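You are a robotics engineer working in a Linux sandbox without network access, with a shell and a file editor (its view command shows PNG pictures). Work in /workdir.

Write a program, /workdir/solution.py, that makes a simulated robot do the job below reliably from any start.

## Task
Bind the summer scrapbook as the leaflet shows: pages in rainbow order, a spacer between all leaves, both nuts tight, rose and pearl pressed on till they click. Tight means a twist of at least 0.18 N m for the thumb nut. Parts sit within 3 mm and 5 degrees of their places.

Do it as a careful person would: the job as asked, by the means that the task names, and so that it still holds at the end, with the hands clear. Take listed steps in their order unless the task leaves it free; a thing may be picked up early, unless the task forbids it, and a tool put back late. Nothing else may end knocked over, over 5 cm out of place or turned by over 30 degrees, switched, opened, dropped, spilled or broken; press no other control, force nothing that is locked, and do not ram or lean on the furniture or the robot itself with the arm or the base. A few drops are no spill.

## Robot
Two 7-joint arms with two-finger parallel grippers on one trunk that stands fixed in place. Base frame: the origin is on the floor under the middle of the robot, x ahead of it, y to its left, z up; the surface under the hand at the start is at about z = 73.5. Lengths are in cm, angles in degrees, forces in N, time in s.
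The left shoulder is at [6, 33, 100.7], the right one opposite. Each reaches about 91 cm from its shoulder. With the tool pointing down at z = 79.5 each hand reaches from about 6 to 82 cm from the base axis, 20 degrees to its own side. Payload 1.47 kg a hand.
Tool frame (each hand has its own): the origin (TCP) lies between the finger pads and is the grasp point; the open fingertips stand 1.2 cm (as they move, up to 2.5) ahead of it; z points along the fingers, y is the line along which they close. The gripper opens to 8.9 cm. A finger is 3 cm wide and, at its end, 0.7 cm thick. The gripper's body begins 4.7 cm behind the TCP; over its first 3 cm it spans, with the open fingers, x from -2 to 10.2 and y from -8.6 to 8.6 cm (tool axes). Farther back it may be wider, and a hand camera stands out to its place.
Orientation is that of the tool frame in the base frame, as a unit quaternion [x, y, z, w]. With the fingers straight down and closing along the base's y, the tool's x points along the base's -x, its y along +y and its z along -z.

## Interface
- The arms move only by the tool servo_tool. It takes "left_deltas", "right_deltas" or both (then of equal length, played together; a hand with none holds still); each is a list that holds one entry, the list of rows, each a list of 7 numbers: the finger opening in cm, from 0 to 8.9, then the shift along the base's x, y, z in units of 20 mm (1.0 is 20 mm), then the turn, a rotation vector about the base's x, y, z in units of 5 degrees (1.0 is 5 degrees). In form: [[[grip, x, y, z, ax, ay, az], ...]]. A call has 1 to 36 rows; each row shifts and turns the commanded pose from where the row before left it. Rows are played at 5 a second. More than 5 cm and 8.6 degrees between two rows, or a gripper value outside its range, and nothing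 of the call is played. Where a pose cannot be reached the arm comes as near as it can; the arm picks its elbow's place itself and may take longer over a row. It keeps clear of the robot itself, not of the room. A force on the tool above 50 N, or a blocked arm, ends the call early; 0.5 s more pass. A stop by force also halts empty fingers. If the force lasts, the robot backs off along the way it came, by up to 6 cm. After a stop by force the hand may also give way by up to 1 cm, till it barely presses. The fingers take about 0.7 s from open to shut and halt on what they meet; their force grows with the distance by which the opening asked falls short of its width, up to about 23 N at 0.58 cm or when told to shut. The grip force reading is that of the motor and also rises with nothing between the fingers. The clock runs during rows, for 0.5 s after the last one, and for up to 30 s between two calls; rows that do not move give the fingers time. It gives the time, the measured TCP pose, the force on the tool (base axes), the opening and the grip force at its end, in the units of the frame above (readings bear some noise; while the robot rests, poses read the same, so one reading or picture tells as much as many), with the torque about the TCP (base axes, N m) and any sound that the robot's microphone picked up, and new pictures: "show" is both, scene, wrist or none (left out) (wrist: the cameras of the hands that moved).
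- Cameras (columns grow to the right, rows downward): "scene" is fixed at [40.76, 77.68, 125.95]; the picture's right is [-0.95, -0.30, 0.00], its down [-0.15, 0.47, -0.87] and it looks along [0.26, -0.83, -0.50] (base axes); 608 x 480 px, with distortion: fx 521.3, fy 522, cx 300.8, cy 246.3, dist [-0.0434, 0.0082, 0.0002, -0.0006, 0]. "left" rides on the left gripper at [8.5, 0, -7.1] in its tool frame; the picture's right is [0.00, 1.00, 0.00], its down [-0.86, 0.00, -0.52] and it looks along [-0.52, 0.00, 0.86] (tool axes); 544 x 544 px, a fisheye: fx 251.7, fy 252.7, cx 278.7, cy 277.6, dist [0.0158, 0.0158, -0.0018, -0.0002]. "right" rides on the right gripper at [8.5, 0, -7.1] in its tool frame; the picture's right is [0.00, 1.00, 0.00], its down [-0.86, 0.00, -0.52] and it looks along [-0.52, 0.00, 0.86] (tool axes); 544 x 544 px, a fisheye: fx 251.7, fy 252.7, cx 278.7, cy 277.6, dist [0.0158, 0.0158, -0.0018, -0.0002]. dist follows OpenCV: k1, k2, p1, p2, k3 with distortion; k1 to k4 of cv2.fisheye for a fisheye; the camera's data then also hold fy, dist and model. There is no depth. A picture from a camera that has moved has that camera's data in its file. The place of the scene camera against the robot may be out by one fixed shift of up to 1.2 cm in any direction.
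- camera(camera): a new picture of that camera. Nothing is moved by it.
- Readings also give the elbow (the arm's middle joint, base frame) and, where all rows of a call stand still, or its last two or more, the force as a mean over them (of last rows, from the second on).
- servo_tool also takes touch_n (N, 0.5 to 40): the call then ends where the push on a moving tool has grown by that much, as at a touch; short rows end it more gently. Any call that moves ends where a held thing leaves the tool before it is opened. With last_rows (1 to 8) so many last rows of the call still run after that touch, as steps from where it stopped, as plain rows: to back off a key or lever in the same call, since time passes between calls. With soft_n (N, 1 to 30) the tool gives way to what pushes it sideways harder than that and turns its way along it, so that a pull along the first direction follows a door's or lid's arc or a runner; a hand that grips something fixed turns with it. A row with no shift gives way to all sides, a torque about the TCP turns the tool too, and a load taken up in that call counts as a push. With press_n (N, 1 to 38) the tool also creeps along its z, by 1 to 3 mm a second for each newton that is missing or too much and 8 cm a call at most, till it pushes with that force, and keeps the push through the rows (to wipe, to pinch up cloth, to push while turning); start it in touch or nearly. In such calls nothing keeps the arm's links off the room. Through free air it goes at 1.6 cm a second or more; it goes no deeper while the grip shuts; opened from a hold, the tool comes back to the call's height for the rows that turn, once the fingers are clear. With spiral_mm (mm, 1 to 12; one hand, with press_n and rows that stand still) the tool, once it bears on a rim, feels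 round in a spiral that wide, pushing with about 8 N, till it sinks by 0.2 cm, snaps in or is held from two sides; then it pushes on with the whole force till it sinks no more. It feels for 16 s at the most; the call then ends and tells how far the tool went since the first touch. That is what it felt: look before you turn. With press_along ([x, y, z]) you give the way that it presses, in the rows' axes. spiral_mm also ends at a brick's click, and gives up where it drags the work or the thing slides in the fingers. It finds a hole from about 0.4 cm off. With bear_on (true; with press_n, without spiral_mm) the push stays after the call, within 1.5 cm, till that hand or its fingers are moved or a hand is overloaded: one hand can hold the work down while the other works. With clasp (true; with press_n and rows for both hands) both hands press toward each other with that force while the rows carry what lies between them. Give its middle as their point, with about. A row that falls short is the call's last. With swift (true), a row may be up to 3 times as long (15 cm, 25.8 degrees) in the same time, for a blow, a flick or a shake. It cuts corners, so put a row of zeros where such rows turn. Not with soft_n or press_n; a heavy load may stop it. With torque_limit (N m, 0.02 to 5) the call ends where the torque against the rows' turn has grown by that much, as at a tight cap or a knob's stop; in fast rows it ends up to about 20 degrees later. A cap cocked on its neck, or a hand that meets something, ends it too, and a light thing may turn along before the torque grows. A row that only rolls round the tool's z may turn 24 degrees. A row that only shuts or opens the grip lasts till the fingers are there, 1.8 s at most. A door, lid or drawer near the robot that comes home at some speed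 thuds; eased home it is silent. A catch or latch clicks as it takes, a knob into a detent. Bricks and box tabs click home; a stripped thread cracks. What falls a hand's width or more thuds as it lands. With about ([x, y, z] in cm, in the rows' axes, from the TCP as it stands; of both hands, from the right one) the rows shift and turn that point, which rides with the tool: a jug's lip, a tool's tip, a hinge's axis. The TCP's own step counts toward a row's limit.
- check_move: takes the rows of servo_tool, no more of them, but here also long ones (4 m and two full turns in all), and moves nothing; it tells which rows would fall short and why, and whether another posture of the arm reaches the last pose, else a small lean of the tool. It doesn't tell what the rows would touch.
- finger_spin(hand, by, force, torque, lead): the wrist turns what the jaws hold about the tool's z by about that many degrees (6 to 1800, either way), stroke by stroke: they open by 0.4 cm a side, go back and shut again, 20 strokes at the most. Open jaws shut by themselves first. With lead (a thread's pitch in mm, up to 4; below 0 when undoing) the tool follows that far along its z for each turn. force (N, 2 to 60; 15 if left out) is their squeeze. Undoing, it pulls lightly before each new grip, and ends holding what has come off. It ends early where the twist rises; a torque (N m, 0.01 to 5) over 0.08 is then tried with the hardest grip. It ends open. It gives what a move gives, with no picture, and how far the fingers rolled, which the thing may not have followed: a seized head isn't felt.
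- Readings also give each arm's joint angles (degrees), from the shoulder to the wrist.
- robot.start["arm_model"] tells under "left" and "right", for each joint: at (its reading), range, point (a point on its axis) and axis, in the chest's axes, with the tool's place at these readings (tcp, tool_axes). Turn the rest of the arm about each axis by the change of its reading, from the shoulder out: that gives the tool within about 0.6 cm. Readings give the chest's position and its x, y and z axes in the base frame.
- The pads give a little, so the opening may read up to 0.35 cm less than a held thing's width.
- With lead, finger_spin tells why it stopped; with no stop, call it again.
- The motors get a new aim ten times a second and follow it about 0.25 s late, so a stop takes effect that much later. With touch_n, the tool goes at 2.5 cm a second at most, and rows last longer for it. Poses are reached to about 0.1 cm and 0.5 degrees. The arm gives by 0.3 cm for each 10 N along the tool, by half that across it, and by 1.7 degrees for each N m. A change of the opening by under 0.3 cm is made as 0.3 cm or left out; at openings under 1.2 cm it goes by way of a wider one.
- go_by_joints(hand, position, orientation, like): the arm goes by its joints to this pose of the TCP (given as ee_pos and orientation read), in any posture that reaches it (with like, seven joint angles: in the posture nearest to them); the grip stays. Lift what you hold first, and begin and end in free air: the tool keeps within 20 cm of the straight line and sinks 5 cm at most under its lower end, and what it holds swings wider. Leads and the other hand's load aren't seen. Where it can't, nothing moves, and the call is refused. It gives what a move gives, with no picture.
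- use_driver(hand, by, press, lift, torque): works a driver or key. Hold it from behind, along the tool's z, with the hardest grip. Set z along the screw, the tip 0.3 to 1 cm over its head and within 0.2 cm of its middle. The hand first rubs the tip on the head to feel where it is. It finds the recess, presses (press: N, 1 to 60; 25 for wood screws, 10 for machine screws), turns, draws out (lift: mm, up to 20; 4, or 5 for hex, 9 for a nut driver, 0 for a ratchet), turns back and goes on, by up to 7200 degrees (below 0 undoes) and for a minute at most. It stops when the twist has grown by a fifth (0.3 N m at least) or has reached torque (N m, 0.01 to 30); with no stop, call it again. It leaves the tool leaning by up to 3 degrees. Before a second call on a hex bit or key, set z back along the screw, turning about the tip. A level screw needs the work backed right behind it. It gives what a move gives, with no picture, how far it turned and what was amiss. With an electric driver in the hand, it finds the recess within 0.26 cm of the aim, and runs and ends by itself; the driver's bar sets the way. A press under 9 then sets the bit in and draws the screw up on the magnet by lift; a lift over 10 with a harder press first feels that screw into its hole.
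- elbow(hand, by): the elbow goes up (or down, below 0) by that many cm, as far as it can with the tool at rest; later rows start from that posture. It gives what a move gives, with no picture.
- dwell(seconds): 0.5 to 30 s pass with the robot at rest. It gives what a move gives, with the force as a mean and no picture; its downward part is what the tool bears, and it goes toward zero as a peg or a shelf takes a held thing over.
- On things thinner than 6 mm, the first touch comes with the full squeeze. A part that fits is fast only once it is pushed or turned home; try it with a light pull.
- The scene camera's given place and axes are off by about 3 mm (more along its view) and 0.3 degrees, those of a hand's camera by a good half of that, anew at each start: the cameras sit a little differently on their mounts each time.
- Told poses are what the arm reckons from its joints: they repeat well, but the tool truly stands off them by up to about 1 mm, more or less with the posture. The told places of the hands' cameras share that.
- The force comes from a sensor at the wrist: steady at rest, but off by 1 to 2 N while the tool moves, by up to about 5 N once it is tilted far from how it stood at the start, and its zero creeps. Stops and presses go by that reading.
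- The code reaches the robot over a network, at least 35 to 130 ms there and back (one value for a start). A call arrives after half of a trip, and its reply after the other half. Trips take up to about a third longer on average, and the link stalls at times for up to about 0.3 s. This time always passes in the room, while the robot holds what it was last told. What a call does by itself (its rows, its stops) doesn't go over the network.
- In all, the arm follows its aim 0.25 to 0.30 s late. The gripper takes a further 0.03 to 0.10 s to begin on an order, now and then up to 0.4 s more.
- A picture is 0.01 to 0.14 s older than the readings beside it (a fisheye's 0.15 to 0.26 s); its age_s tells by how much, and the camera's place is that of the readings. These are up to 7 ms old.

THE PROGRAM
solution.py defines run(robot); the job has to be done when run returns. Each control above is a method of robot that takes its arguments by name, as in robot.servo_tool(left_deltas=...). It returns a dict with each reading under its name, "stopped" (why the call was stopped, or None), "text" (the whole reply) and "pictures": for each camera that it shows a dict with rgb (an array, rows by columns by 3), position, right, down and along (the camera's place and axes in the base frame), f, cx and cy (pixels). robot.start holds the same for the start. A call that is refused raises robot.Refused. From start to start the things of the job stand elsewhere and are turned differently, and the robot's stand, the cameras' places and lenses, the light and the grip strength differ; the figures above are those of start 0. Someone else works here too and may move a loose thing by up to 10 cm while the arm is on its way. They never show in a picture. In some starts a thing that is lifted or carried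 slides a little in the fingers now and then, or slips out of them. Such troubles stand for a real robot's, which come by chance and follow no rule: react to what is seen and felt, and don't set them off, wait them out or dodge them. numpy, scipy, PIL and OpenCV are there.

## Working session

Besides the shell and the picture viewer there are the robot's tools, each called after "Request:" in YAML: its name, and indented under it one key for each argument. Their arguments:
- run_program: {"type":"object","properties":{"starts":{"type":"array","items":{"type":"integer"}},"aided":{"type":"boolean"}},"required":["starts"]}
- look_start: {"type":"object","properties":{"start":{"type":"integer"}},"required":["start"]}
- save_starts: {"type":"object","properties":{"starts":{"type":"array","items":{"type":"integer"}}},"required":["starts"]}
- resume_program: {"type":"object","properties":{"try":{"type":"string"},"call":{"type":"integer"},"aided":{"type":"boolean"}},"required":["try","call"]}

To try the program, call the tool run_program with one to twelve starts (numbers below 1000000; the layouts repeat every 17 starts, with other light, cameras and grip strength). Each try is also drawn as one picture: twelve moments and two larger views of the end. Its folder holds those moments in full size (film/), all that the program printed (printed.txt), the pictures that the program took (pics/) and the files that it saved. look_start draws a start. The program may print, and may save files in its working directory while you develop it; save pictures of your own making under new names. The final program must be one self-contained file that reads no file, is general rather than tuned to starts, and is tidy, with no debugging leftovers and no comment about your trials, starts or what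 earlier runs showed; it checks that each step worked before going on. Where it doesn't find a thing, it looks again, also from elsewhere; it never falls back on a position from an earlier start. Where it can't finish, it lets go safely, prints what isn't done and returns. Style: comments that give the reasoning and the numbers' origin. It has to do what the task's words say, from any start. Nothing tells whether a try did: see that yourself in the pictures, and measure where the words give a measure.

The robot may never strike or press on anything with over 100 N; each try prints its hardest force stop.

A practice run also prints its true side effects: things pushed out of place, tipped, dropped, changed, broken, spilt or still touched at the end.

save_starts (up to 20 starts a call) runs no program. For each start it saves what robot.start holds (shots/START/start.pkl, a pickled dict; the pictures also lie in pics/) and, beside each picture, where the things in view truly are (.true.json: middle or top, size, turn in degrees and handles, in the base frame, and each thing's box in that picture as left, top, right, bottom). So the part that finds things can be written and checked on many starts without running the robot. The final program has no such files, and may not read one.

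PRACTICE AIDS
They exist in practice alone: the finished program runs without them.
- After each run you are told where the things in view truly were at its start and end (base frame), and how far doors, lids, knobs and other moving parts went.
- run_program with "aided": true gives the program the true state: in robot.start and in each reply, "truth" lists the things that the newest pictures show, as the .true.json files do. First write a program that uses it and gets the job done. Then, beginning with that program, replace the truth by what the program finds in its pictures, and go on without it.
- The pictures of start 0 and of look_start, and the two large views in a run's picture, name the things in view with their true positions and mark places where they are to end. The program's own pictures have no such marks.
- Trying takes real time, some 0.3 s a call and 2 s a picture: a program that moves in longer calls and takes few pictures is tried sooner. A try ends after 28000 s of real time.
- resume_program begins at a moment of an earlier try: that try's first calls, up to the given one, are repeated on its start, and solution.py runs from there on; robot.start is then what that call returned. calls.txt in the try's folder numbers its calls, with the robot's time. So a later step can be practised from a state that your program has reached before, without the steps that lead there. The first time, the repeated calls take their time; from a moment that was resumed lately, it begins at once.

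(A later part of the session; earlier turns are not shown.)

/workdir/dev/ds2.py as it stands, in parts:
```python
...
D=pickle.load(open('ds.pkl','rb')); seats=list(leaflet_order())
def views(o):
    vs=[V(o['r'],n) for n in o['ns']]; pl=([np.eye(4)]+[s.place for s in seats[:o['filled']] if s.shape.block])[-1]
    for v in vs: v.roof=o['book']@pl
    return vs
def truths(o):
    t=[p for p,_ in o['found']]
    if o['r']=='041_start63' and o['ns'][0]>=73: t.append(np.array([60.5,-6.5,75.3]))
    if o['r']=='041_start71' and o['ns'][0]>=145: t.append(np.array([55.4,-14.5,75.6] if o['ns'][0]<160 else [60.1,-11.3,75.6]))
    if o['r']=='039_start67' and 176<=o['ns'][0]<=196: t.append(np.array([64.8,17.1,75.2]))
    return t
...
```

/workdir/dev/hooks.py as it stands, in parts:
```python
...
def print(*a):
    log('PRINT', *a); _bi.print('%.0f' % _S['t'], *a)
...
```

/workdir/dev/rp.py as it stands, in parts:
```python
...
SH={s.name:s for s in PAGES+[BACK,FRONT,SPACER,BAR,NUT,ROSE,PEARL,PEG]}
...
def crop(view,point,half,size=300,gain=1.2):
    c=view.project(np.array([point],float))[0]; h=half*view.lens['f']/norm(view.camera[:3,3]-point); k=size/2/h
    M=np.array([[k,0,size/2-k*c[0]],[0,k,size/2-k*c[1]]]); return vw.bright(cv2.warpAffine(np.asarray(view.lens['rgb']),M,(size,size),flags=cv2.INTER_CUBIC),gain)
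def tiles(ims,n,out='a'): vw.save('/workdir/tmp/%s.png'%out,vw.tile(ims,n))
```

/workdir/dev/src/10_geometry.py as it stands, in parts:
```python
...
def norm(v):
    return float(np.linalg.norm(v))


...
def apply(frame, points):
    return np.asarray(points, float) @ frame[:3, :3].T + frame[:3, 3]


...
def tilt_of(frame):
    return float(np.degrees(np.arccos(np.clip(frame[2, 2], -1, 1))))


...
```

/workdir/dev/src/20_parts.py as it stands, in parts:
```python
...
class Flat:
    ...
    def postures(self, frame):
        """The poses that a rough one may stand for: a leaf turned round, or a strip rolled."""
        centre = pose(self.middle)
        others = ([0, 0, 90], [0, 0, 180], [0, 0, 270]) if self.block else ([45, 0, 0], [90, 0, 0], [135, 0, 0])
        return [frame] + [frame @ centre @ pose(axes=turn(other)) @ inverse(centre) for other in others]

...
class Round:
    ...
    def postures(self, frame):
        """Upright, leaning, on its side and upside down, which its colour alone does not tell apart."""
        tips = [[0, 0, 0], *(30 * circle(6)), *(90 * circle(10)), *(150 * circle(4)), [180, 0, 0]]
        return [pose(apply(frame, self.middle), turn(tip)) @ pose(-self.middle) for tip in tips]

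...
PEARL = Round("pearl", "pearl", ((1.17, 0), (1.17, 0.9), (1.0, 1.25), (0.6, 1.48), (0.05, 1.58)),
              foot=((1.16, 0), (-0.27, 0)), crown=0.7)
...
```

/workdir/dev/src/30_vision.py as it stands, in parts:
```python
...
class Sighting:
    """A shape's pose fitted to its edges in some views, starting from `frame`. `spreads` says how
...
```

```bash
cd /workdir/dev; cat src/70_bind* src/75_fasten* src/85_run*; cat hooks.py build.sh
```

```text
# ---------------------------------------------------------------------------
# Putting a part on its posts or its peg.
# ---------------------------------------------------------------------------

def look_past(bench, hold, points, aside):
    """A picture of some points from over them, with the hand turned as it will be at the goal and
    drawn back until they show past what it holds. The arm's and the camera's errors then cancel."""
    tool = raised(hold.tool_for(hold.goal))
    ahead = unit(tool[:3, 0] * [1, 1, 0])
    across = np.cross(UP, ahead)
    corners = apply(tool @ hold.held, hold.shape.cloud)
    eye = apply(tool, CAMERA_PLACE)
    back = min((points @ ahead).min() - (corners @ ahead).max() - 1.5, (points.mean(0) - eye) @ ahead)
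    sideways = (points.mean(0) - aside * bench.book[:3, 1] - eye) @ across
    bench.go_over(hold.arm, bench.within_reach(hold.arm, shifted(tool, back * ahead + sideways * across)), step=3)
    return hold.arm.look()


def sight_goal(bench, hold, seat):
    """Measures the seat's landmark, for the book has play in its brackets, and moves the goal with it."""
    frame = bench.book @ seat.landmark_place
    # From a little to one side the posts show their shafts, not just their ends.
    aside = 3.5 if isinstance(seat.landmark, Posts) else 0.0
    view = look_past(bench, hold, apply(frame, [[x, 0, 0] for x in seat.landmark.xs]), aside)
    remeasure(hold, view)
    yaw, reach = (0.001, 0.5) if isinstance(seat.landmark, Round) else (0.5, 0.3)
    found = Sighting(seat.landmark, frame, [view], (0.5, 0.5, 0.01, 0.01, 0.01, yaw), reach)
    if found.support < 0.5:
        raise Setback("the book is not where it was")
    change = found.frame @ inverse(frame)
    hold.goal, bench.book = change @ hold.goal, change @ bench.book


def work_in(hold, free):
    """Feels for the way in under a light push. A hole clears a post's shaft by only 0.6 mm, about
    as much as the arm and the camera each err. `free` is the force reading in free air."""
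    arm = hold.arm
    if hold.shape.block:
        # The robot's spiral also turns the tool, and that would swing a leaf's far holes and drag the
        # book along. So a leaf is rubbed round in three small circles, pressed down by 1.2 mm (2 N).
        leaf, phase = arm.aim @ hold.held, np.linspace(0, 1, 28)[1:] * np.pi
        radius = 0.15 * np.sqrt(abs(np.sin(phase)))
        steps = zip(radius * np.cos(6 * phase), radius * np.sin(6 * phase), 0.8 * np.sin(4 * phase))
        arm.follow([hold.tool_for(nudged(leaf, [x, y, -0.12, 0, 0, yaw])) for x, y, yaw in steps])
    else:
        arm.follow([arm.aim] * 3, press_n=max(free[2] + 3, 1), press_along=[0, 0, -1], spiral_mm=3)
    # Whatever still pushes sideways comes from the posts, which yield about as much as the arm.
    arm.follow([shifted(arm.aim, 2 * GIVE * (arm.force - free) * [1, 1, 0])] * 2)


def thread(bench, seat):
    """Brings the held part down over its posts or its peg and lets go of it there."""
    hold, arm = bench.hold, bench.hold.arm
    for _ in range(3):
        sight_goal(bench, hold, seat)
        arm.move(raised(hold.tool_over(0)), hold.tool_over(seat.entry + 0.8))
        remeasure(hold, arm.look())
        arm.move(hold.tool_over(seat.entry + 0.35))
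        free = arm.force
        stops = []
        while sum(stop < hold.rise + 0.12 for stop in stops) < 3:
            if arm.feel(shifted(arm.aim, (seat.safe - hold.rise) * UP)) and hold.rise > seat.safe + 0.1:
                work_in(hold, free)
            if hold.rise <= seat.safe + 0.1:
                return lower(bench)
            stops.append(hold.rise)
        # It has stuck at one height three times, so it is lifted and aimed anew.
        arm.move(shifted(arm.aim, 0.35 * UP))
        # A round part that pulls at the book, which weighs 4 N, has caught after all.
        if isinstance(hold.shape, Round) and arm.force[2] < free[2] - 1.2:
            return lower(bench)
        arm.move(raised(arm.aim), step=0.3)
    raise Setback(f"the {hold.shape.name} does not go on")


def lower(bench):
    """The rest of the way is straight down."""
    hold, arm = bench.hold, bench.hold.arm
    end = shifted(arm.aim, -hold.rise * UP)
    for _ in range(3):
        if hold.rise > 0.7:
            arm.feel(shifted(end, 0.4 * UP), step=0.3)
    arm.feel(shifted(end, -0.15 * UP))
    release(bench)


def seen_in_seat(bench, seat, views):
    """The sighting of the part in its seat, or None if the views do not show it there."""
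    shape, frame = seat.shape.on_posts(), bench.book @ seat.place
    # Tight nuts squeeze the spacers, which lifts the leaves' fore edges; so heights are left a little free.
    sighting = Sighting(shape, frame, views, (0.2, 0.2, 0.05, 0.2, 0.2, 1), 0.4)
    # A round part that is not on its post or peg has to lie a whole radius from it.
    near = norm(difference(frame, sighting.frame)[:3]) < (0.8 if isinstance(shape, Round) else 0.4)
    return sighting if min(sighting.support, sighting.weakest) > 0.5 and sighting.painted > 0.2 and near else None


def find_seated(bench, seat):
    """Looks whether a part is in its seat; if not, again from all sides, as the book may have been shifted."""
    middle = apply(bench.book @ seat.place, seat.shape.middle)
    arm = bench.arm_for(middle)
    sighting = seen_in_seat(bench, seat, [bench.look_down(arm, middle)])
    if sighting:
        return sighting
    views = bench.look_round(arm, apply(bench.book, BACK.middle))
    leaves = [(BACK, np.eye(4))] + [(s.shape.on_posts(), s.place) for s in bench.filled if s.shape.block]
    leaf, place = leaves[-1]
    fits = [Sighting(leaf, bench.book @ place, views, leaf.spreads, reach) for reach in (0.5, 1, 2)]
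    top = max(fits, key=lambda s: s.support)
    if top.support > 0.75:
        bench.book = levelled(top.frame) @ inverse(place)
    return seen_in_seat(bench, seat, views)


def put_on(bench, seat):
    """Fetches a part and puts it in its seat, and tries again if it is not seen there afterwards."""
    carried = False
    for _ in range(16):
        with attempt(bench):
            if not carried and fetch(bench, seat):
                carried = True
                thread(bench, seat)
        with attempt(bench):
            if carried and find_seated(bench, seat):
                bench.traces[seat.shape].pop()
                bench.failed.clear()
                return bench.filled.append(seat)
            carried = False
    raise Setback(f"the {seat.shape.name} could not be put in its place")


def put_on_again(bench, seat):
    """For a part that has come off its seat before it was fastened."""
    bench.filled.remove(seat)
    bench.traces[seat.shape].append((bench.book @ seat.place)[:3, 3])
    put_on(bench, seat)


# ---------------------------------------------------------------------------
# The nuts and the ornaments.
# ---------------------------------------------------------------------------

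PITCH = 0.1    # of the posts' thread
TWIST = 0.25   # N m; 0.18 is asked for, and the wrist's reading may be off by 0.05
SWING = 52     # a stroke turns a nut from this far on one side to as far on the other


def stroke_hold(bench, nut):
    """The most upright hold in which a hand can make a whole stroke; its goal is the stroke's middle."""
    for lean in range(0, 28, 2):
        for arm in sorted(bench.arms, key=lambda arm: arm.parked):
            hold = Hold(arm, NUT, NUT.holds[0], lean)
            hold.goal = spun(pose(nut), arm.bearing(nut))
            if all(arm.spare_reach(raised(hold.tool_for(spun(hold.goal, a)))) > 0.7 for a in (-SWING, SWING)):
                return hold
    raise Setback("no hand can turn the thumb nut")


def straddle_nut(bench, seat):
    """Puts the open fingers round a nut that sits on its post, turned back for a stroke."""
    hold = stroke_hold(bench, (bench.book @ seat.place)[:3, 3])
    arm, tool = hold.arm, hold.tool_for(spun(hold.goal, SWING))
    view = bench.look_down(arm, hold.goal[:3, 3])
    arm.opening = hold.width + PLAY
    arm.move(raised(tool), shifted(tool, 1.6 * UP))
    nut = Sighting(NUT, hold.goal, [view, arm.look()], (0.3, 0.3, 0.3, 0.01, 0.01, 0.01))
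    if nut.support < 0.5:
        raise Setback("the thumb nut is not on its post")
    hold.goal, bench.hold = nut.frame, hold
    if arm.feel(hold.tool_for(spun(hold.goal, SWING)), 0.15) and (arm.tool @ hold.held)[2, 3] > hold.goal[2, 3] + 0.3:
        raise Setback("the fingers do not get down beside the thumb nut")


def sweep(hold, start, end, pitch, **options):
    """Turns the tool about the post, not about its own axis, since it may have to lean to reach."""
    angles = np.linspace(start, end, int(abs(end - start) / 8) + 2)[1:]
    frames = [shifted(spun(hold.goal, angle), UP * pitch * (angle - start) / 360) for angle in angles]
    return hold.arm.follow([hold.tool_for(frame) for frame in frames], **options)


def turn_home(bench):
    """Stroke by stroke, until three in a row end on the twist asked for. It takes about six turns."""
    hold, arm, stiff = bench.hold, bench.hold.arm, 0
    for _ in range(30):
        arm.grip(hold.width - SQUEEZE)
        if not hold.firm:
            raise Setback("the thumb nut is not between the fingers")
        stopped = sweep(hold, SWING, -SWING, PITCH, torque_limit=TWIST)
        stiff = stiff + 1 if stopped and "torque" in stopped else 0
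        if stiff == 3:
            return release(bench)
        end, strain = difference(hold.goal, arm.tool @ hold.held)[5], arm.force
        arm.grip(hold.width + PLAY)
        # The force that goes as the fingers open tells how far off the post's axis they were.
        correction = np.clip(GIVE * (strain - arm.force), -0.05, 0.05)
        hold.goal = shifted(hold.goal, correction + UP * PITCH * (end - SWING) / 360)
        sweep(hold, end, SWING, 0)
    raise Setback("the thumb nut does not get tight")


def tighten(bench, seat):
    for _ in range(4):
        with attempt(bench):
            straddle_nut(bench, seat)
            return turn_home(bench)
        if not find_seated(bench, seat):
            put_on_again(bench, seat)
    raise Setback("the thumb nut could not be tightened")


def touch_ornament(bench, seat):
    """Sets the shut fingertips on an ornament. Gives the arm and its force reading in free air,
    or None if the ornament is gone or stands on the end of its peg."""
    ornament = find_seated(bench, seat)
    if ornament is None:
        return None
    top = (bench.book @ seat.place)[2, 3] + seat.shape.zs[1]
    tool = at_height(pose(ornament.middle, facing(0)), top + finger_reach(0))
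    arm = min(bench.arms, key=lambda arm: (arm.spare_reach(raised(tool)) < 1, arm.parked))
    arm.opening = 0
    bench.go_over(arm, raised(tool))
    free = arm.force
    arm.feel(shifted(tool, -UP))
    return (arm, free) if arm.tool[2, 3] < tool[2, 3] + seat.safe else None


def press_home(bench, seat):
    """Presses an ornament onto its peg, ever harder until it clicks."""
    wanted = sum(s.landmark is PEG for s in bench.filled)
    for _ in range(3):
        if bench.clicks >= wanted:
            return
        touch = touch_ornament(bench, seat)
        if touch is None:
            put_on_again(bench, seat)
            continue
        arm, free = touch
        # Such fits are said to take up to 35 N. The arm yields sideways under the push, which is taken back.
        for force in (6, 12, 18, 24, 30, 34, 38, 38):
            if bench.clicks < wanted:
                arm.follow([shifted(arm.aim, GIVE * (arm.force - free) * [1, 1, 0])] * 12, press_n=force)
        arm.follow([shifted(arm.aim, 3 * UP)] * 3)  # part of this only takes the push off
    if bench.clicks < wanted:
        raise Setback(f"the {seat.shape.name} did not click")


# ---------------------------------------------------------------------------
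# The job.
# ---------------------------------------------------------------------------

def run(robot):
    bench, seats = Bench(robot), list(leaflet_order())
    steps = [(put_on, seat) for seat in seats if seat.landmark is not PEG]
    steps += [(tighten, seat) for seat in seats if seat.shape is NUT]
    steps += [(step, seat) for seat in seats if seat.landmark is PEG for step in (put_on, press_home)]
    try:
        bench.get_ready()
        while steps:
            step, seat = steps[0]
            step(bench, seat)
            steps.pop(0)
    except (Setback, Missing) as trouble:
        print(trouble)
    with contextlib.suppress(Setback):
        let_go(bench)
    for arm in bench.arms:
        with contextlib.suppress(Setback):
            bench.send_home(arm)
    undone = ", ".join(f"{step.__name__.replace('_', ' ')} the {seat.shape.name}" for step, seat in steps)
    print(f"Not done: {undone}." if steps else "The scrapbook is bound.")


# ======================= DEV HOOKS (not part of the final file) =======================
import pickle as _pk, time as _time, sys as _sys, builtins as _bi
np.set_printoptions(precision=2, suppress=True, linewidth=200)
_LOG = open('log.txt', 'w', buffering=1)
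_S = dict(calls=0, pics=0, t=0.0, views=[], bench=None, quiet=0)
def log(*a): _bi.print('%6.1f' % _S['t'], *a, file=_LOG)
def print(*a):
    log('PRINT', *a); _bi.print('%.0f' % _S['t'], *a)
def _f(fr): return '%s rv%s yaw %.1f' % (fr[:3, 3], np.round(turn_between(UP * np.sign(fr[2, 2]), fr[:3, 2])[:2], 1), yaw_of(fr))
def _who(n=2):
    f = _sys._getframe(n); names = []
    while f and len(names) < 2:
        if f.f_code.co_name not in ('follow', 'call', 'w', '<listcomp>', '<genexpr>'): names.append(f.f_code.co_name)
        f = f.f_back
    return '<'.join(names)
class _Robot:
    def __init__(s, r): s._r = r; s.start = r.start; s.Refused = r.Refused
    def __getattr__(s, name):
        def w(**k):
            _S['calls'] += 1
            r = getattr(s._r, name)(**k)
            if name in ('camera', 'check_move'): return r
            _S['t'] = r['t']; side = k.get('hand') or ('left' if 'left_deltas' in k else 'right')
            fr = pose(r[side + '_ee_pos'], Rotation.from_quat(r[side + '_orientation']).as_matrix())
            ex = {a: v for a, v in r.items() if not a.startswith(('left', 'right', 'chest', 'stopped')) and a not in ('text', 't', 'pictures', 'truth', 'arm_model')}
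            arm = [a for a in _S['bench'].arms if a.side == side][0] if _S['bench'] else None
            err = 'e%s%s' % (fr[:3, 3] - arm.aim[:3, 3], np.round(turn_vector(fr[:3, :3] @ arm.aim[:3, :3].T), 1)) if arm and name == 'servo_tool' else ''
            log('#%d' % _S['calls'], side[0].upper(), _who(), '' if name == 'servo_tool' else name, _f(fr), err, 'F', r[side + '_wrist_force'], 'Tz', r[side + '_wrist_torque'][2], 'gap', r[side + '_finger_gap'], r[side + '_grip_force'],
                ('STOP ' + r['stopped'][:110]) if r['stopped'] else '', ex or '', 'OUT-OF-REACH' if 'out of reach' in r['text'] else '')
            return r
        return w
_look = Arm.look
def _look2(s):
    v = _look(s); v.n = _S['pics']; _S['pics'] += 1
    d = dict(v.lens); d['rgb'] = cv2.imencode('.png', np.asarray(d['rgb']))[1]
    _pk.dump((d, s.tool, s.gap, s.mount, s.grey), open('v%03d.pkl' % v.n, 'wb')); log('  look v%03d' % v.n, _who()); return v
Arm.look = _look2
_binit = Bench.__init__
def _binit2(s, r): _binit(s, r); _S['bench'] = s
Bench.__init__ = _binit2
_sinit = Sighting.__init__
_SG = []
def _sinit2(s, shape, frame, views, *a, **k):
    _sinit(s, shape, frame, views, *a, **k)
    if not _S['quiet']:
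        name = getattr(shape, 'name', 'posts'); intool = bool(np.allclose(views[0].tool, np.eye(4)))
        _SG.append((name, getattr(shape, 'covered', None), frame, s.frame, [v.n for v in views], intool)); _pk.dump(_SG, open('sightings.pkl', 'wb'))
        log('    fit%d' % (len(_SG) - 1), name, _who(), [v.n for v in views], _f(s.frame), 'd', s.frame[:3, 3] - frame[:3, 3], np.round(turn_vector(s.frame[:3, :3] @ frame[:3, :3].T), 1), 'sup %.2f weak %.2f vis %.2f' % (s.support, s.weakest, s.in_view),
            'paint %.2f' % s.painted if hasattr(shape, 'face') else '')
Sighting.__init__ = _sinit2
_spot = Bench.spot
def _spot2(s, shape, view, *a, **k):
    _S['quiet'] += 1; t = _time.process_time(); r = _spot(s, shape, view, *a, **k); _S['quiet'] -= 1
    if r: log('    spot', shape.name, view.n, ['%s %.2f' % (np.round(x.middle, 1), x.merit) for x in r], '%.1fs' % (_time.process_time() - t))
    return r
Bench.spot = _spot2
_ch = cheapest
def cheapest(bench, sg, *a, **k):
    t = _time.process_time(); h = _ch(bench, sg, *a, **k)
    if h is None: log('  hold NONE', _who()); return h
    a, b = h.tool_for(sg.frame), h.tool_for(h.goal)
    log('  hold', _who(), h.shape.name, h.arm.side, 'w %.2f' % h.width, 'cost %.1f+%.1f' % (h.cost, awkwardness(bench, h.arm, b, h.width + PLAY)), 'CRAMPED' * bool(h.cramped), 'from', a[:3, 3], np.round(attitude(a)), 'to', b[:3, 3], np.round(attitude(b)), 'tilt %.0f>%.0f' % (tilt_of(sg.frame), tilt_of(h.goal)), '%.1fs' % (_time.process_time() - t)); return h
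_id = identify
def identify(shape, rough, views):
    _S['quiet'] += 1; t = _time.process_time(); r = _id(shape, rough, views); _S['quiet'] -= 1
    log('  identify', shape.name, [v.n for v in views], np.round(apply(rough, shape.middle), 1), r and 'FOUND %s t%.0f s%.2f w%.2f m%.2f' % (r.middle, tilt_of(r.frame), r.support, r.weakest, r.merit), '%.1fs' % (_time.process_time() - t)); return r
_cm = camera_mount
def camera_mount(*a):
    m = _cm(*a); log('  mount', m[:3, 3], turn_vector(m[:3, :3])); return m
def _save(bench, tag):
    log('STATE', tag, 'call', _S['calls'])
    _pk.dump(dict(book=bench.book, filled=len(bench.filled), clicks=[a.clicks for a in bench.arms], arms=[(a.mount, a.grey, a.parked, a.opening, a.aim) for a in bench.arms]), open('state_%s.pkl' % tag, 'wb'))
def _restore(robot, f):
    d = _pk.load(open(f, 'rb')) if isinstance(f, str) else f
    if 'left_ee_pos' not in robot.start: robot.start = robot.dwell(seconds=0.5)
    if 'arm_model' not in robot.start: robot.start['arm_model'] = {'left': {'point': [[6, 33, 0]]}, 'right': {'point': [[6, -33, 0]]}}
    b = Bench(robot); b.book, b.filled = d['book'], list(leaflet_order())[:d.get('filled', 15)]
    for a, x, c in zip(b.arms, d['arms'], d.get('clicks', (0, 0))): a.mount, a.grey, a.parked, a.opening, a.aim = x; a.clicks = c
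    for a in b.arms:
        if norm(difference(a.aim, a.tool)[:3]) > 0.3: a.aim = a.tool; a.parked = apart(a.tool, a.home) < 2; a.opening = min(a.gap, WIDEST)
    return b
def _steps():
    seats = list(leaflet_order())
    return [(put_on, s) for s in seats[:-2]] + [(tighten, s) for s in seats if s.shape is NUT] + [(f, s) for s in seats[-2:] for f in (put_on, press_home)]
def work(bench, steps):
    for step, seat in steps: step(bench, seat)
def _wrap(f):
    def g(bench, seat):
        _S['step'] = _S.get('step', -1) + 1
        _save(bench, str(_S['step'])); log('=====', _S['step'], f.__name__, seat.shape.name); return f(bench, seat)
    g.__name__ = f.__name__; return g
put_on, tighten, press_home = _wrap(put_on), _wrap(tighten), _wrap(press_home)
_work_in = work_in
def work_in(h, free):
    log('  TOUCH', h.shape.name, difference(h.goal, h.arm.tool @ h.held), h.arm.force - free); _work_in(h, free)
    log('  WORKED', h.shape.name, difference(h.goal, h.arm.tool @ h.held), h.arm.force - free)
_release = release
def release(bench):
    h = bench.hold; log('  RELEASE', h.shape.name, difference(h.goal, h.arm.tool @ h.held), h.arm.force); _release(bench)
_run = run
def run(robot): _run(_Robot(robot)); log('END')
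#!/bin/bash
# build.sh [pure | extra files...]
cd /workdir
if [ "$1" = pure ]; then cat dev/src/*.py > solution.py; else cat dev/src/*.py dev/hooks.py "$@" > solution.py; fi
python -m py_compile solution.py && rm -rf __pycache__ && wc -l solution.py
```

```bash
cd /workdir/dev; cat ds2.py ds3.py rp.py ed.py; cat x7.py x11.py stx.py | cut -c1-260 | head -90; nproc; diff <(cat src_bak4/*.py) <(cat src/*.py) | head -150
```

```text
from rp import *
import multiprocessing as mp
cv2.setNumThreads(1)
D=pickle.load(open('ds.pkl','rb')); seats=list(leaflet_order())
def views(o):
    vs=[V(o['r'],n) for n in o['ns']]; pl=([np.eye(4)]+[s.place for s in seats[:o['filled']] if s.shape.block])[-1]
    for v in vs: v.roof=o['book']@pl
    return vs
def truths(o):
    t=[p for p,_ in o['found']]
    if o['r']=='041_start63' and o['ns'][0]>=73: t.append(np.array([60.5,-6.5,75.3]))
    if o['r']=='041_start71' and o['ns'][0]>=145: t.append(np.array([55.4,-14.5,75.6] if o['ns'][0]<160 else [60.1,-11.3,75.6]))
    if o['r']=='039_start67' and 176<=o['ns'][0]<=196: t.append(np.array([64.8,17.1,75.2]))
    return t
def one(i):
    o=D[i]; sh=SH[o['name']]; vs=views(o); res=[]
    for ro in o['rough']:
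        m=apply(ro,sh.middle); x,y,z=apply(inverse(o['book']),m)
        if sh in (SPACER,NUT) and abs(y)<1.5 and abs(x)<4.5 and (sh is NUT and z>5 or sh is SPACER): continue
        pos=any(norm((m-t)[:2])<1.5 for t in truths(o))
        if not pos and (i%NEG): continue
        s=best_fit(sh,ro,vs); res.append((i,pos,s.middle,tilt_of(s.frame),s.support,s.weakest,s.merit,s.in_view,s.bottom,s.frame))
    return res
NEG=int(sys.argv[1]) if len(sys.argv)>1 else 1
if __name__=='__main__':
    with mp.Pool(2) as p: R=sum(p.map(one,range(len(D)),4),[])
    pickle.dump(R,open('ds_res.pkl','wb'))
import pickle,numpy as np
D=pickle.load(open('ds.pkl','rb')); R=pickle.load(open('ds_res.pkl','rb'))
def f(r): return '%d %s v%d %s t%.0f s%.2f w%.2f m%.2f v%.1f b%.1f'%(r[0],D[r[0]]['r'][:3]+D[r[0]]['r'][-2:],D[r[0]]['ns'][0],np.round(r[2],1),*r[3:9])
for name in ('spacer','binding bar','thumb nut','rose','pearl','page'):
    P=sorted([r for r in R if name in D[r[0]]['name'] and r[1]],key=lambda r:r[4]+r[6]); N=sorted([r for r in R if name in D[r[0]]['name'] and not r[1] and r[7]>0.35],key=lambda r:-r[4]-r[6])
    seen=set(); P=[r for r in P[::-1] if (r[0],round(r[2][0]/4),round(r[2][1]/4)) not in seen and not seen.add((r[0],round(r[2][0]/4),round(r[2][1]/4)))][::-1]
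    print(name,len(P),len(N))
    for k in range(6 if name in('spacer','thumb nut','pearl') else 3): print('  +',f(P[k]).ljust(70),'-',f(N[k]) if k<len(N) else '')
import glob,time,sys,pickle,functools
for f in sorted(glob.glob('/workdir/dev/src/*.py')): exec(compile(open(f).read(),f,'exec'))
import vw
np.set_printoptions(precision=2,suppress=True,linewidth=170)
SH={s.name:s for s in PAGES+[BACK,FRONT,SPACER,BAR,NUT,ROSE,PEARL,PEG]}
def RD(r): return glob.glob('/workdir/runs/'+r)[0]+'/'
@functools.lru_cache(40)
def V(r,n):
    d,tool,gap,mount,grey=pickle.load(open(RD(r)+'v%03d.pkl'%n,'rb')); d['rgb']=cv2.imdecode(d['rgb'],1); v=View(d,tool,gap,mount,grey); v.n=n
    if RD(r).split('/')[-2][:3] in ('012','013'):
        side='left' if ' L ' in LASTSIDE(r,n) else 'right'
        v=View(d,tool,gap,mount,None if n in (1,2) else V(r,1 if side=='left' else 2).grey[:2]); v.n=n
    return v
def LASTSIDE(r,n):
    L=open(RD(r)+'log.txt').read().split('look v%03d'%n)[0].splitlines()
    return [l for l in L if ' #' in l][-1][:16]
@functools.lru_cache(40)
def SG(r): return pickle.load(open(RD(r)+'sightings.pkl','rb'))
def S(r,i):
    name,cov,f0,f1,vs,intool=SG(r)[i]
    return (Posts(cov) if name=='posts' else SH[name]),f0,f1,[V(r,n).from_tool() if intool else V(r,n) for n in vs]
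def draw(view,items,size=420,margin=1.25,gain=1.2):
    P=np.vstack([view.project(apply(f,Edges(view,s,f,.05).points)) for s,f in items]); P=np.clip(P,0,543)
    c=(P.max(0)+P.min(0))/2; h=max(np.ptp(P,axis=0).max()/2*margin,20); k=size/2/h
    M=np.array([[k,0,size/2-k*c[0]],[0,k,size/2-k*c[1]]]); im=vw.bright(cv2.warpAffine(np.asarray(view.lens['rgb']),M,(size,size),flags=cv2.INTER_CUBIC),gain)
    for shape,frame in items:
        e=Edges(view,shape,frame,0.05); m=e.misses(frame)
        for p,mm,w,sn in zip(view.project(apply(frame,e.points)),m,e.weights,e.seen):
            cv2.circle(im,tuple(np.rint(M@[*p,1]).astype(int)),1,(0,0,255) if not sn else (0,255,0) if w>0 and abs(mm)<1.3 else (255,0,0),-1)
    return im
def show(r,ids,n=3,out='a',**k):
    ims=[]
    for i in ids:
        rr,i=i if isinstance(i,tuple) else (r,i)
        sh,f0,f1,vs=S(rr,i); im=draw(vs[-1],[(sh,f1)],**k); cv2.putText(im,str(i),(5,18),0,.6,(255,255,0)); ims.append(im)
    vw.save('/workdir/tmp/%s.png'%out,vw.tile(ims,n))
def pics(r,ns,n=2,out='a'): vw.save('/workdir/tmp/%s.png'%out,vw.tile([np.asarray(V(r,i).lens['rgb']) for i in ns],n))
def found(view,shape,frame,reach,size=640):
    e=Edges(view,shape,frame,reach); P=np.clip(view.project(apply(frame,e.points)),0,543)
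    c=(P.max(0)+P.min(0))/2; h=max(np.ptp(P,axis=0).max()/2*1.2,25); k=size/2/h
    M=np.array([[k,0,size/2-k*c[0]],[0,k,size/2-k*c[1]]]); im=vw.bright(cv2.warpAffine(np.asarray(view.lens['rgb']),M,(size,size),flags=cv2.INTER_CUBIC),1.2)
    for p,w in zip(e.pixels,e.weights):
        if w>0: cv2.circle(im,tuple(np.rint(M@[*p,1]).astype(int)),1,(0,255,0),-1)
    return im
def crop(view,point,half,size=300,gain=1.2):
    c=view.project(np.array([point],float))[0]; h=half*view.lens['f']/norm(view.camera[:3,3]-point); k=size/2/h
    M=np.array([[k,0,size/2-k*c[0]],[0,k,size/2-k*c[1]]]); return vw.bright(cv2.warpAffine(np.asarray(view.lens['rgb']),M,(size,size),flags=cv2.INTER_CUBIC),gain)
def tiles(ims,n,out='a'): vw.save('/workdir/tmp/%s.png'%out,vw.tile(ims,n))
def sub(f,a,b):
    import glob; f=glob.glob('/workdir/dev/src/'+f+'*')[0] if f[0].isdigit() else '/workdir/dev/'+f
    s=open(f).read(); assert s.count(a)==1,(f,a,s.count(a)); open(f,'w').write(s.replace(a,b))
def between(f,a,b,new):
    import glob; f=glob.glob('/workdir/dev/src/'+f+'*')[0] if f[0].isdigit() else '/workdir/dev/'+f
    s=open(f).read(); i=s.index(a); j=s.index(b,i) if b else len(s); open(f,'w').write(s[:i]+new+s[j:])

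def run(robot):
    robot=_Robot(robot); bench=_restore(robot,_ST); _S['step']=FIRST-1
    for a in bench.arms: a.aim=a.tool; a.parked=apart(a.tool,a.home)<2; a.opening=min(a.gap,WIDEST)
    for sh,p in globals().get('TRACE',[]): bench.traces[sh].append(np.array(p,float))
    try: work(bench,_steps()[FIRST:LAST])
    except (Setback,Missing) as e: print('NOT DONE',e)
    for a in bench.arms: bench.send_home(a)

def run(robot):
    robot=_Robot(robot); bench=_restore(robot,_ST); rng=np.random.default_rng(SEED); seats=list(leaflet_order())
    for shape,n,rolls in PLAN:
        seat=[s for s in seats[len(bench.filled):] if s.shape is shape][0]
        for k in range(n+1):
            log('=====',shape.name,k); t0=_S['t']; got=False
            try:
                for a in range(10):
                    with attempt(bench):
                        if PUSH and a==0 and k:
                            s=first_found(bench.searches(shape,lambda l:bench.nearest_arm(l.middle)),shape)
                            if higher_ground(s,apply(s.frame,shape.halo))>0.05: push_clear(bench,s)
                        if fetch(bench,seat):
                            h=bench.hold; bench.go_over(h.arm,raised(shifted(h.tool_for(h.goal),[-9,0,0]))); remeasure(h,h.arm.look()); got=True
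                    if got: break
            except Missing as e: print('MISSING',e); break
            print('RESULT',shape.name,k,'ok' if got else 'FAILED','attempts',a+1,'%.0fs'%(_S['t']-t0)); bench.failed.clear(); bench.traces[shape].clear()
            if not got: break
            with attempt(bench):
                if k==n: let_go(bench); break
                bm=apply(bench.book,BACK.middle)
                while True:
                    p=np.array([rng.uniform(*XR),bm[1]+rng.uniform(*YR),0]); tool=raised(pose(p,facing(rng.uniform(-60,60),rng.uniform(-20,20))@turn([rng.choice([-1,1])*rng.uniform(*rolls),0,0])))
                    if h.arm.spare_reach(tool)>1 and norm((p-bm)[:2])>NEAR and apply(tool,WRIST_CORNERS)[:,2].min()>MAT_Z+(3 if norm((p-bm)[:2])>24 else 8): break
                bench.go_over(h.arm,tool); release(bench)
    for a in bench.arms: bench.send_home(a)

_ST=_pk.loads(b'\x80\x04\x953\x04\x00\x00\x00\x00\x00\x00}\x94(\x8c\x04book\x94\x8c\x16numpy._core.multiarray\x94\x8c\x0c_reconstruct\x94\x93\x94\x8c\x05numpy\x94\x8c\x07ndarray\x94\x93\x94K\x00\x85\x94C\x01b\x94\x87\x94R\x94(K\x01K\x04K\x04\x86\x94h\x05\x8c\x
2
255c255
<         others = ([0, 0, 90], [0, 0, 180], [0, 0, 270]) if self.block else ([60, 0, 0], [-60, 0, 0])
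---
>         others = ([0, 0, 90], [0, 0, 180], [0, 0, 270]) if self.block else ([45, 0, 0], [90, 0, 0], [135, 0, 0])
261,262c261,268
<         # The holes and the block's border show only from well off the part's plane.
<         for points, normals, wall, paint in self.rims[:1 if abs(elevation) < 0.4 else 3 if elevation < 0 else 4]:
---
>         if abs(elevation) < 0.55:
>             # So nearly edge on, neither holes nor block show. The two ends are judged on their own.
>             outline = silhouette(box_points(self.xs, self.ys, (-self.thickness, 0), 20), eye, 0.2)
>             x = outline[0][:, 0] / (self.xs[1] - 0.5)
>             for part in (abs(x) <= 1, x < -1, x > 1):
>                 yield *(some[part] for some in outline), np.zeros(part.sum()), self.paint
>             return
>         for points, normals, wall, paint in self.rims[:3 if elevation < 0 else 4]:
416a423
>         self.roof = None  # the frame of the book's uppermost leaf, where that may hide a part
461a469,476
>     def hides(self, points):
>         """Which points lie behind the book: the lines of sight to them pass through its uppermost leaf."""
>         if self.roof is None:
>             return np.zeros(len(points), bool)
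>         eye, points = (apply(inverse(self.roof), p) for p in (self.camera[:3, 3], points))
>         crossings = eye + (points - eye) * eye[2] / (eye[2] - points[:, 2:])
>         return (points[:, 2] < -0.6) & within(crossings[:, :2], (BACK.xs, BACK.ys))
> 
501c516
<         seen = view.shows(lines[:, [count - 4, count + 4]]).all(1)
---
>         seen = view.shows(lines[:, [count - 4, count + 4]]).all(1) & ~view.hides(apply(frame, points))
565,567c580,587
<         inside, outside = (paint_share(self.shape.paint, apply(self.frame, points), self.views)
<                            for points in (self.shape.face, self.shape.halo))
<         return self.support * (inside - outside)
---
>         cloud, paint = apply(self.frame, self.shape.cloud), self.shape.paint
>         outlines = [silhouette(cloud, view.camera[:3, 3], 0.3) for view in self.views]
>         outside = paint_share(paint, [points + 0.6 * normals for points, _, normals in outlines], self.views)
>         return self.support * (self.painted - outside)
> 
>     @property
>     def painted(self):
>         return paint_share(self.shape.paint, [apply(self.frame, self.shape.face)] * len(self.views), self.views)
570,573c590,596
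< def paint_share(paint, points, views):
<     """How many of the points show that paint, 0 to 1."""
<     pixels = [view.project(points)[:, None] for view in views]
<     like = likeness(np.vstack([view.tints(p)[view.shows(p)] for view, p in zip(views, pixels)]), paint)
---
> def paint_share(paint, point_sets, views):
>     """How many of the points, each set in its own view, show that paint, 0 to 1."""
>     tints = []
>     for points, view in zip(point_sets, views):
>         pixels = view.project(points)[None]
>         tints.append(view.tints(pixels)[view.shows(pixels) & ~view.hides(points)])
>     like = likeness(np.vstack(tints), paint)
698a722,733
> def best_fit(shape, rough, views):
>     """The best of the sightings that a rough pose may lead to."""
>     def best_first(frames, reach):
>         fits = [Sighting(shape, frame, views, (1, 1, 1, 15, 15, 15), reach) for frame in frames]
>         return sorted(fits, key=lambda s: -s.evidence - s.merit / 2 - 0.03 * s.frame[2, 2])
> 
>     frames = [s.frame for s in best_first(shape.postures(rough), 0.8)[:4]]
>     if shape in (SPACER, BAR):  # a strip's two faces are alike
>         frames = [f if f[2, 2] > 0 else f @ pose(-shape.thickness * UP, turn([180, 0, 0])) for f in frames]
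>     return best_first(frames, 0.5)[0]
> 
> 
701,706c736
<     free = (1, 1, 1, 15, 15, 15)
<     sightings = [Sighting(shape, guess, views, free, 0.8) for guess in shape.postures(rough)]
<     frame = max(sightings, key=lambda s: s.evidence + s.merit / 2 + 0.03 * s.frame[2, 2]).frame
<     if shape in (SPACER, BAR) and frame[2, 2] < 0:
<         frame = frame @ pose(-shape.thickness * UP, turn([180, 0, 0]))  # its two faces are alike
<     best = Sighting(shape, frame, views, free, 0.4)
---
>     best = best_fit(shape, rough, views)
1516d1545
<     paint = paint_share(shape.paint, apply(sighting.frame, shape.face), views)
1519c1548
<     return sighting if min(sighting.support, sighting.weakest) > 0.5 and paint > 0.2 and near else None
---
>     return sighting if min(sighting.support, sighting.weakest) > 0.5 and sighting.painted > 0.2 and near else None
```

```bash
cd /workdir/dev; python ds3.py; cat > t13.py <<'EOF'
from ds2 import *
ims=[]
for i in (153,155):
    o=D[i]; vs=views(o); t=truths(o)[-1]
    print(i,o['ns'],t,[np.round(apply(r,PEARL.middle),1) for r in o['rough']])
    ims+=[crop(v,t,3,240) for v in vs]
tiles(ims,5)
EOF
python t13.py
```

```text
spacer 14 222
  + 139 04163 v167 [60.6 -6.2 76.1] t51 s0.88 w0.88 m0.06 v0.5 b74.4       - 135 04163 v147 [67.5 21.7 73.9] t87 s0.93 w0.74 m0.41 v0.4 b72.0
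  + 128 04163 v103 [60.4 -7.  75.5] t79 s0.81 w0.69 m0.26 v0.8 b74.6       - 57 03967 v92 [57.2  4.9 74.9] t74 s0.77 w0.12 m0.29 v0.9 b73.8
  + 133 04163 v137 [60.4 -6.9 75.4] t91 s0.71 w0.72 m0.46 v0.6 b74.3       - 49 03967 v33 [57.3 27.9 75. ] t77 s0.75 w0.24 m0.30 v0.9 b74.0
  + 131 04163 v126 [60.4 -6.9 75.3] t83 s0.85 w0.82 m0.39 v0.8 b74.4       - 187 04186 v86 [52.1 14.3 74.3] t55 s0.68 w0.70 m0.34 v0.7 b73.0
  + 127 04163 v97 [60.5 -6.2 75.4] t87 s0.94 w0.87 m0.37 v0.6 b74.5        - 56 03967 v87 [59.2 -4.6 75. ] t90 s0.81 w0.83 m0.20 v0.8 b74.2
  + 140 04163 v172 [60.5 -6.2 75.2] t87 s0.87 w0.85 m0.55 v0.9 b74.3       - 186 04186 v80 [52.2 38.2 74. ] t82 s0.76 w0.40 m0.24 v0.8 b72.0
binding bar 17 37
  + 74 03967 v186 [64.7 16.8 75.3] t90 s0.89 w0.68 m0.43 v1.0 b74.5        - 79 03967 v216 [67.3 -6.7 76.4] t50 s0.79 w0.74 m0.40 v0.4 b75.3
  + 73 03967 v181 [64.6 16.9 75.3] t90 s0.90 w0.57 m0.43 v1.0 b74.5        - 29 03757 v103 [ 62.2 -17.1  76.9] t54 s0.89 w0.72 m0.15 v0.8 b76.0
  + 76 03967 v196 [64.6 16.9 75.3] t90 s0.89 w0.57 m0.44 v1.0 b74.5        - 78 03967 v209 [66.7 -8.3 77.3] t60 s0.87 w0.79 m0.12 v0.8 b76.4
thumb nut 49 51
  + 109 04067 v231 [56.2  9.6 76.6] t122 s0.62 w0.55 m0.20 v1.0 b75.2      - 106 04067 v209 [81.5 16.6 75.1] t1 s1.00 w1.00 m0.92 v1.0 b74.4
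  + 0 03044 v4 [67.5  2.4 77. ] t77 s0.58 w0.49 m0.38 v1.0 b75.7           - 107 04067 v214 [81.5 16.5 75.2] t1 s0.99 w0.99 m0.87 v0.7 b74.5
  + 123 04067 v342 [57.   9.1 75.8] t90 s0.72 w0.42 m0.50 v1.0 b74.5       - 105 04067 v202 [81.5 16.6 75.2] t1 s1.00 w1.00 m0.82 v1.0 b74.5
  + 144 04164 v129 [61.  28.5 75.1] t177 s0.76 w0.40 m0.48 v1.0 b74.3      - 22 03755 v249 [60.2 14.2 75. ] t0 s1.00 w1.00 m0.80 v0.6 b74.3
  + 116 04067 v285 [55.8  9.4 75.7] t85 s0.79 w0.57 m0.48 v1.0 b74.4       - 23 03755 v272 [60.1 14.3 74.9] t1 s1.00 w1.00 m0.79 v0.6 b74.2
  + 1 03044 v9 [67.7  2.2 75.8] t92 s0.81 w0.67 m0.46 v1.0 b74.5           - 21 03755 v216 [60.1 14.2 75. ] t1 s1.00 w1.00 m0.72 v1.0 b74.3
rose 15 7
  + 36 03865 v124 [ 80.3 -33.1  74.7] t35 s0.84 w0.84 m0.69 v1.0 b73.4     - 102 04067 v179 [59.8  7.8 75.6] t88 s0.86 w0.83 m0.77 v1.0 b74.4
  + 103 04067 v184 [59.7  8.  75.6] t86 s0.80 w0.80 m0.74 v1.0 b74.4       - 102 04067 v179 [59.7  8.1 75.6] t11 s0.64 w0.64 m0.50 v1.0 b74.6
  + 33 03859 v112 [ 78.4 -24.3  75.3] t5 s0.83 w0.83 m0.73 v1.0 b74.4      - 33 03859 v112 [ 87.5 -13.1  79.7] t140 s0.76 w0.00 m0.01 v0.5 b78.6
pearl 40 216
  + 153 04171 v160 [ 60.2 -11.1  75.8] t42 s0.71 w0.71 m0.35 v0.8 b74.4    - 125 04162 v128 [ 50.2 -63.1  84.7] t27 s0.76 w0.00 m0.17 v0.4 b83.4
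  + 156 04171 v183 [ 60.1 -11.1  75.7] t35 s0.73 w0.73 m0.41 v0.6 b74.4    - 4 03248 v20 [ 88.5 -19.1  75.3] t80 s0.60 w0.51 m0.24 v0.6 b74.0
  + 157 04171 v192 [ 60.1 -11.1  75.9] t38 s0.69 w0.69 m0.48 v0.9 b74.6    - 4 03248 v20 [ 89.9 -27.6  74.8] t97 s0.72 w0.59 m0.13 v0.6 b73.6
  + 155 04171 v170 [ 60.1 -11.   75.9] t60 s0.73 w0.73 m0.45 v0.8 b74.5    - 44 03872 v140 [68.2 -3.1 80.9] t159 s0.68 w0.42 m0.14 v1.0 b80.0
  + 152 04171 v154 [ 55.4 -14.4  75.8] t59 s0.68 w0.68 m0.52 v1.0 b74.4    - 37 03865 v152 [ 48.7 -28.1  80. ] t51 s0.60 w0.00 m0.22 v0.5 b78.6
  + 154 04171 v165 [ 60.1 -11.   76. ] t57 s0.73 w0.73 m0.50 v0.9 b74.6    - 44 03872 v140 [69.5 -3.5 81.5] t23 s0.62 w0.62 m0.19 v0.9 b80.3
page 9 1
  + 2 03145 v0 [ 60.5 -10.9  78.8] t59 s0.83 w0.72 m0.51 v0.9 b74.5        - 31 03758 v33 [69.5 -7.9 75.1] t92 s0.51 w0.00 m0.07 v0.4 b68.5
  + 27 03757 v26 [ 62.9 -17.2  79.2] t38 s0.94 w0.90 m0.64 v1.0 b74.5      - 
  + 13 03752 v73 [62.4 13.4 77.2] t24 s0.95 w0.93 m0.69 v1.0 b74.4         - 
153 (160, 161, 162, 163, 164) [ 60.1 -11.3  75.6] [array([ 60. , -11.3,  76.2]), array([ 45.8, -30.5,  76.2]), array([ 45.4, -29.2,  75.9]), array([ 45.4, -28.2,  76.9]), array([ 44.7, -27.3,  76.8]), array([ 45.1, -29. ,  77.1])]
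155 (170, 171, 172, 173, 174) [ 60.1 -11.3  75.6] [array([ 60. , -11.3,  76.1]), array([ 43.6, -27.3,  79. ]), array([ 45.1, -27.3,  76.7]), array([ 44.9, -26.2,  78.1]), array([ 44.5, -25.7,  79.3]), array([ 46.8, -17.6,  81. ])]
```

View /workdir/tmp/a.png

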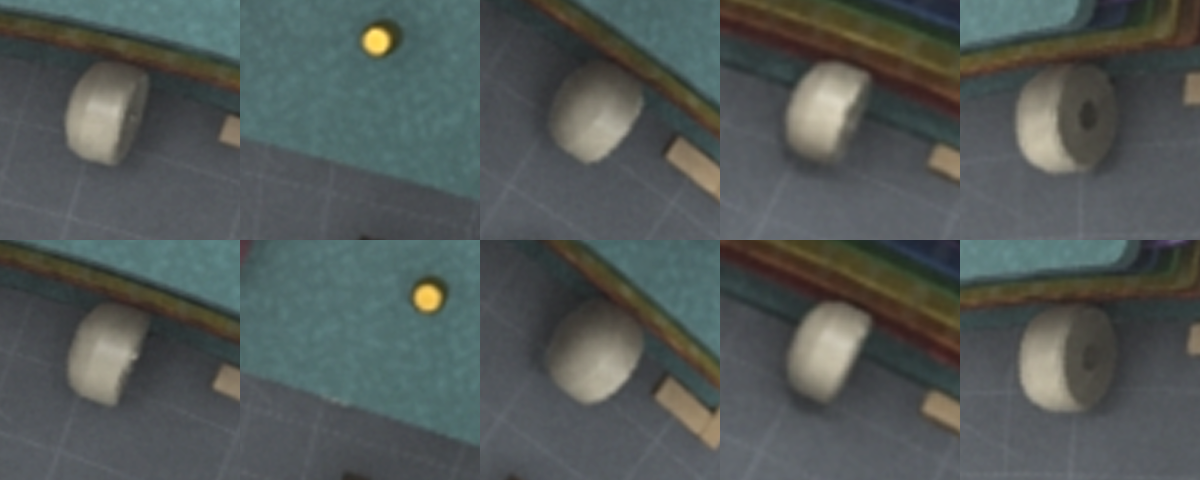

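```bash
cd /workdir/dev; cat > t13.py <<'EOF'
from ds2 import *
def d(s): return '%s t%3.0f ax%s s%.2f w%.2f m%.2f e%.2f b%.1f'%(s.middle,tilt_of(s.frame),s.frame[:2,2],s.support,s.weakest,s.merit,s.evidence,s.bottom)
def key(s): return -s.evidence - s.merit / 2 - 0.03 * s.frame[2, 2]
for i in (152,153,157,109,0):
    o=D[i]; vs=views(o); sh=SH[o['name']]; t=truths(o)[-1]; ro=min(o['rough'],key=lambda r:norm(apply(r,sh.middle)-t))
    print(i,sh.name,apply(ro,sh.middle),t); t0=time.time()
    for k in range(3):
        F=sorted([Sighting(sh,f,vs,(1,1,1,15,15,15),0.8 if k==0 else 0.5) for f in sh.postures(ro)],key=key)
        for s in F[:3]: print('  ',k,d(s))
        ro=F[0].frame
    print(time.time()-t0)
EOF
OMP_NUM_THREADS=1 python t13.py
```

```text
152 pearl [ 55.22 -13.95  76.03] [ 55.4 -14.5  75.6]
   0 [ 55.34 -14.24  75.76] t 22 ax[-0.08  0.37] s0.66 w0.66 m0.43 e0.06 b74.6
   0 [ 55.34 -14.23  75.74] t 22 ax[-0.11  0.36] s0.66 w0.66 m0.43 e0.06 b74.6
   0 [ 55.33 -14.2   75.81] t 14 ax[-0.04  0.24] s0.64 w0.64 m0.41 e0.04 b74.8
   1 [ 55.41 -14.55  75.65] t 93 ax[ 0.22 -0.97] s0.91 w0.90 m0.58 e0.37 b74.5
   1 [ 55.36 -14.37  75.82] t 58 ax[ 0.18 -0.83] s0.72 w0.72 m0.55 e0.12 b74.4
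   1 [ 55.36 -14.38  75.83] t 59 ax[ 0.14 -0.84] s0.67 w0.67 m0.52 e0.07 b74.4
   2 [ 55.42 -14.55  75.66] t 93 ax[ 0.22 -0.97] s0.91 w0.90 m0.57 e0.37 b74.5
   2 [ 55.42 -14.55  75.65] t 93 ax[ 0.22 -0.97] s0.91 w0.89 m0.57 e0.37 b74.5
   2 [ 55.36 -14.37  75.82] t 58 ax[ 0.19 -0.82] s0.71 w0.71 m0.55 e0.11 b74.4
3.270831346511841
153 pearl [ 59.96 -11.27  76.21] [ 60.1 -11.3  75.6]
   0 [ 60.15 -11.07  75.76] t 41 ax[-0.18 -0.64] s0.70 w0.70 m0.36 e0.13 b74.4
   0 [ 60.15 -11.    76.04] t 53 ax[-0.04  0.8 ] s0.71 w0.71 m0.44 e0.09 b74.6
   0 [ 60.16 -11.07  75.77] t 44 ax[-0.15 -0.67] s0.71 w0.71 m0.35 e0.11 b74.4
   1 [ 60.17 -10.82  75.75] t 89 ax[-0.01  1.  ] s0.89 w0.87 m0.42 e0.36 b74.6
   1 [ 60.15 -10.84  75.75] t 90 ax[-0.06  1.  ] s0.83 w0.80 m0.42 e0.31 b74.6
   1 [ 60.17 -11.07  75.76] t 42 ax[-0.11 -0.67] s0.71 w0.71 m0.35 e0.16 b74.4
   2 [ 60.17 -10.82  75.75] t 89 ax[-0.01  1.  ] s0.89 w0.87 m0.43 e0.35 b74.6
   2 [ 60.15 -10.84  75.75] t 90 ax[-0.05  1.  ] s0.82 w0.79 m0.41 e0.29 b74.6
   2 [ 60.14 -11.03  76.05] t 31 ax[-0.11  0.5 ] s0.74 w0.74 m0.45 e0.16 b74.8
3.1718201637268066
157 pearl [ 59.84 -11.47  76.11] [ 60.1 -11.3  75.6]
   0 [ 60.06 -11.07  75.95] t 39 ax[-0.48 -0.4 ] s0.69 w0.69 m0.48 e0.06 b74.6
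   0 [ 60.06 -11.1   75.9 ] t 40 ax[-0.51 -0.39] s0.68 w0.68 m0.46 e0.06 b74.5
   0 [ 59.93 -11.19  76.13] t 48 ax[-0.73  0.13] s0.61 w0.61 m0.37 e0.03 b74.7
   1 [ 60.08 -11.07  75.94] t 37 ax[-0.45 -0.4 ] s0.69 w0.69 m0.48 e0.07 b74.6
   1 [ 60.27 -10.91  75.54] t 99 ax[0.04 0.99] s0.80 w0.83 m0.30 e0.12 b74.4
   1 [ 60.2  -11.16  75.76] t 96 ax[ 0.13 -0.99] s0.64 w0.63 m0.37 e0.08 b74.6
   2 [ 60.08 -11.07  75.95] t 36 ax[-0.44 -0.39] s0.67 w0.67 m0.46 e0.04 b74.6
   2 [ 60.27 -10.91  75.52] t 99 ax[0.04 0.99] s0.79 w0.23 m0.30 e0.13 b74.3
   2 [ 60.19 -11.17  75.75] t 96 ax[ 0.13 -0.99] s0.64 w0.63 m0.37 e0.07 b74.6
3.2303597927093506
109 thumb nut [67.92  7.57 75.16] [67.89  7.59 75.09]
   0 [67.89  7.6  75.1 ] t178 ax[-0.02  0.02] s0.88 w0.64 m0.67 e0.69 b74.4
   0 [67.89  7.59 75.09] t179 ax[-0.02  0.  ] s0.88 w0.64 m0.67 e0.69 b74.4
   0 [67.89  7.59 75.09] t178 ax[-0.03  0.  ] s0.88 w0.64 m0.67 e0.68 b74.4
   1 [67.89  7.6  75.1 ] t178 ax[-0.02  0.02] s0.88 w0.64 m0.68 e0.68 b74.4
   1 [67.89  7.59 75.09] t179 ax[-0.02  0.01] s0.88 w0.63 m0.67 e0.68 b74.4
   1 [67.89  7.59 75.09] t178 ax[-0.03  0.01] s0.88 w0.62 m0.66 e0.67 b74.4
   2 [67.89  7.6  75.1 ] t178 ax[-0.02  0.02] s0.88 w0.64 m0.68 e0.68 b74.4
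   2 [67.89  7.59 75.09] t178 ax[-0.03  0.01] s0.88 w0.63 m0.67 e0.68 b74.4
   2 [67.89  7.58 75.09] t178 ax[-0.03 -0.  ] s0.87 w0.62 m0.67 e0.66 b74.3
3.628993272781372
0 thumb nut [67.37  2.51 76.8 ] [67.71  2.23 75.73]
   0 [67.52  2.45 77.1 ] t 81 ax[0.75 0.64] s0.55 w0.47 m0.36 e-0.09 b75.8
   0 [67.21  2.24 76.67] t 51 ax[0.6 0.5] s0.53 w0.39 m0.24 e-0.13 b75.4
   0 [67.53  2.56 76.47] t 32 ax[ 0.21 -0.49] s0.53 w0.36 m0.24 e-0.14 b75.5
   1 [67.66  2.41 76.73] t 80 ax[0.77 0.62] s0.47 w0.40 m0.32 e-0.22 b75.4
   1 [67.58  2.19 76.89] t129 ax[ 0.04 -0.78] s0.54 w0.40 m0.19 e-0.16 b75.5
   1 [67.4   2.72 77.05] t 37 ax[ 0.22 -0.56] s0.47 w0.39 m0.18 e-0.25 b76.0
   2 [67.77  2.89 76.76] t 31 ax[ 0.03 -0.52] s0.52 w0.41 m0.25 e-0.14 b75.8
   2 [67.73  2.34 76.81] t 79 ax[0.07 0.98] s0.51 w0.41 m0.28 e-0.14 b75.5
   2 [67.68  2.33 76.56] t 82 ax[0.75 0.65] s0.50 w0.46 m0.34 e-0.20 b75.3
3.746284008026123
```

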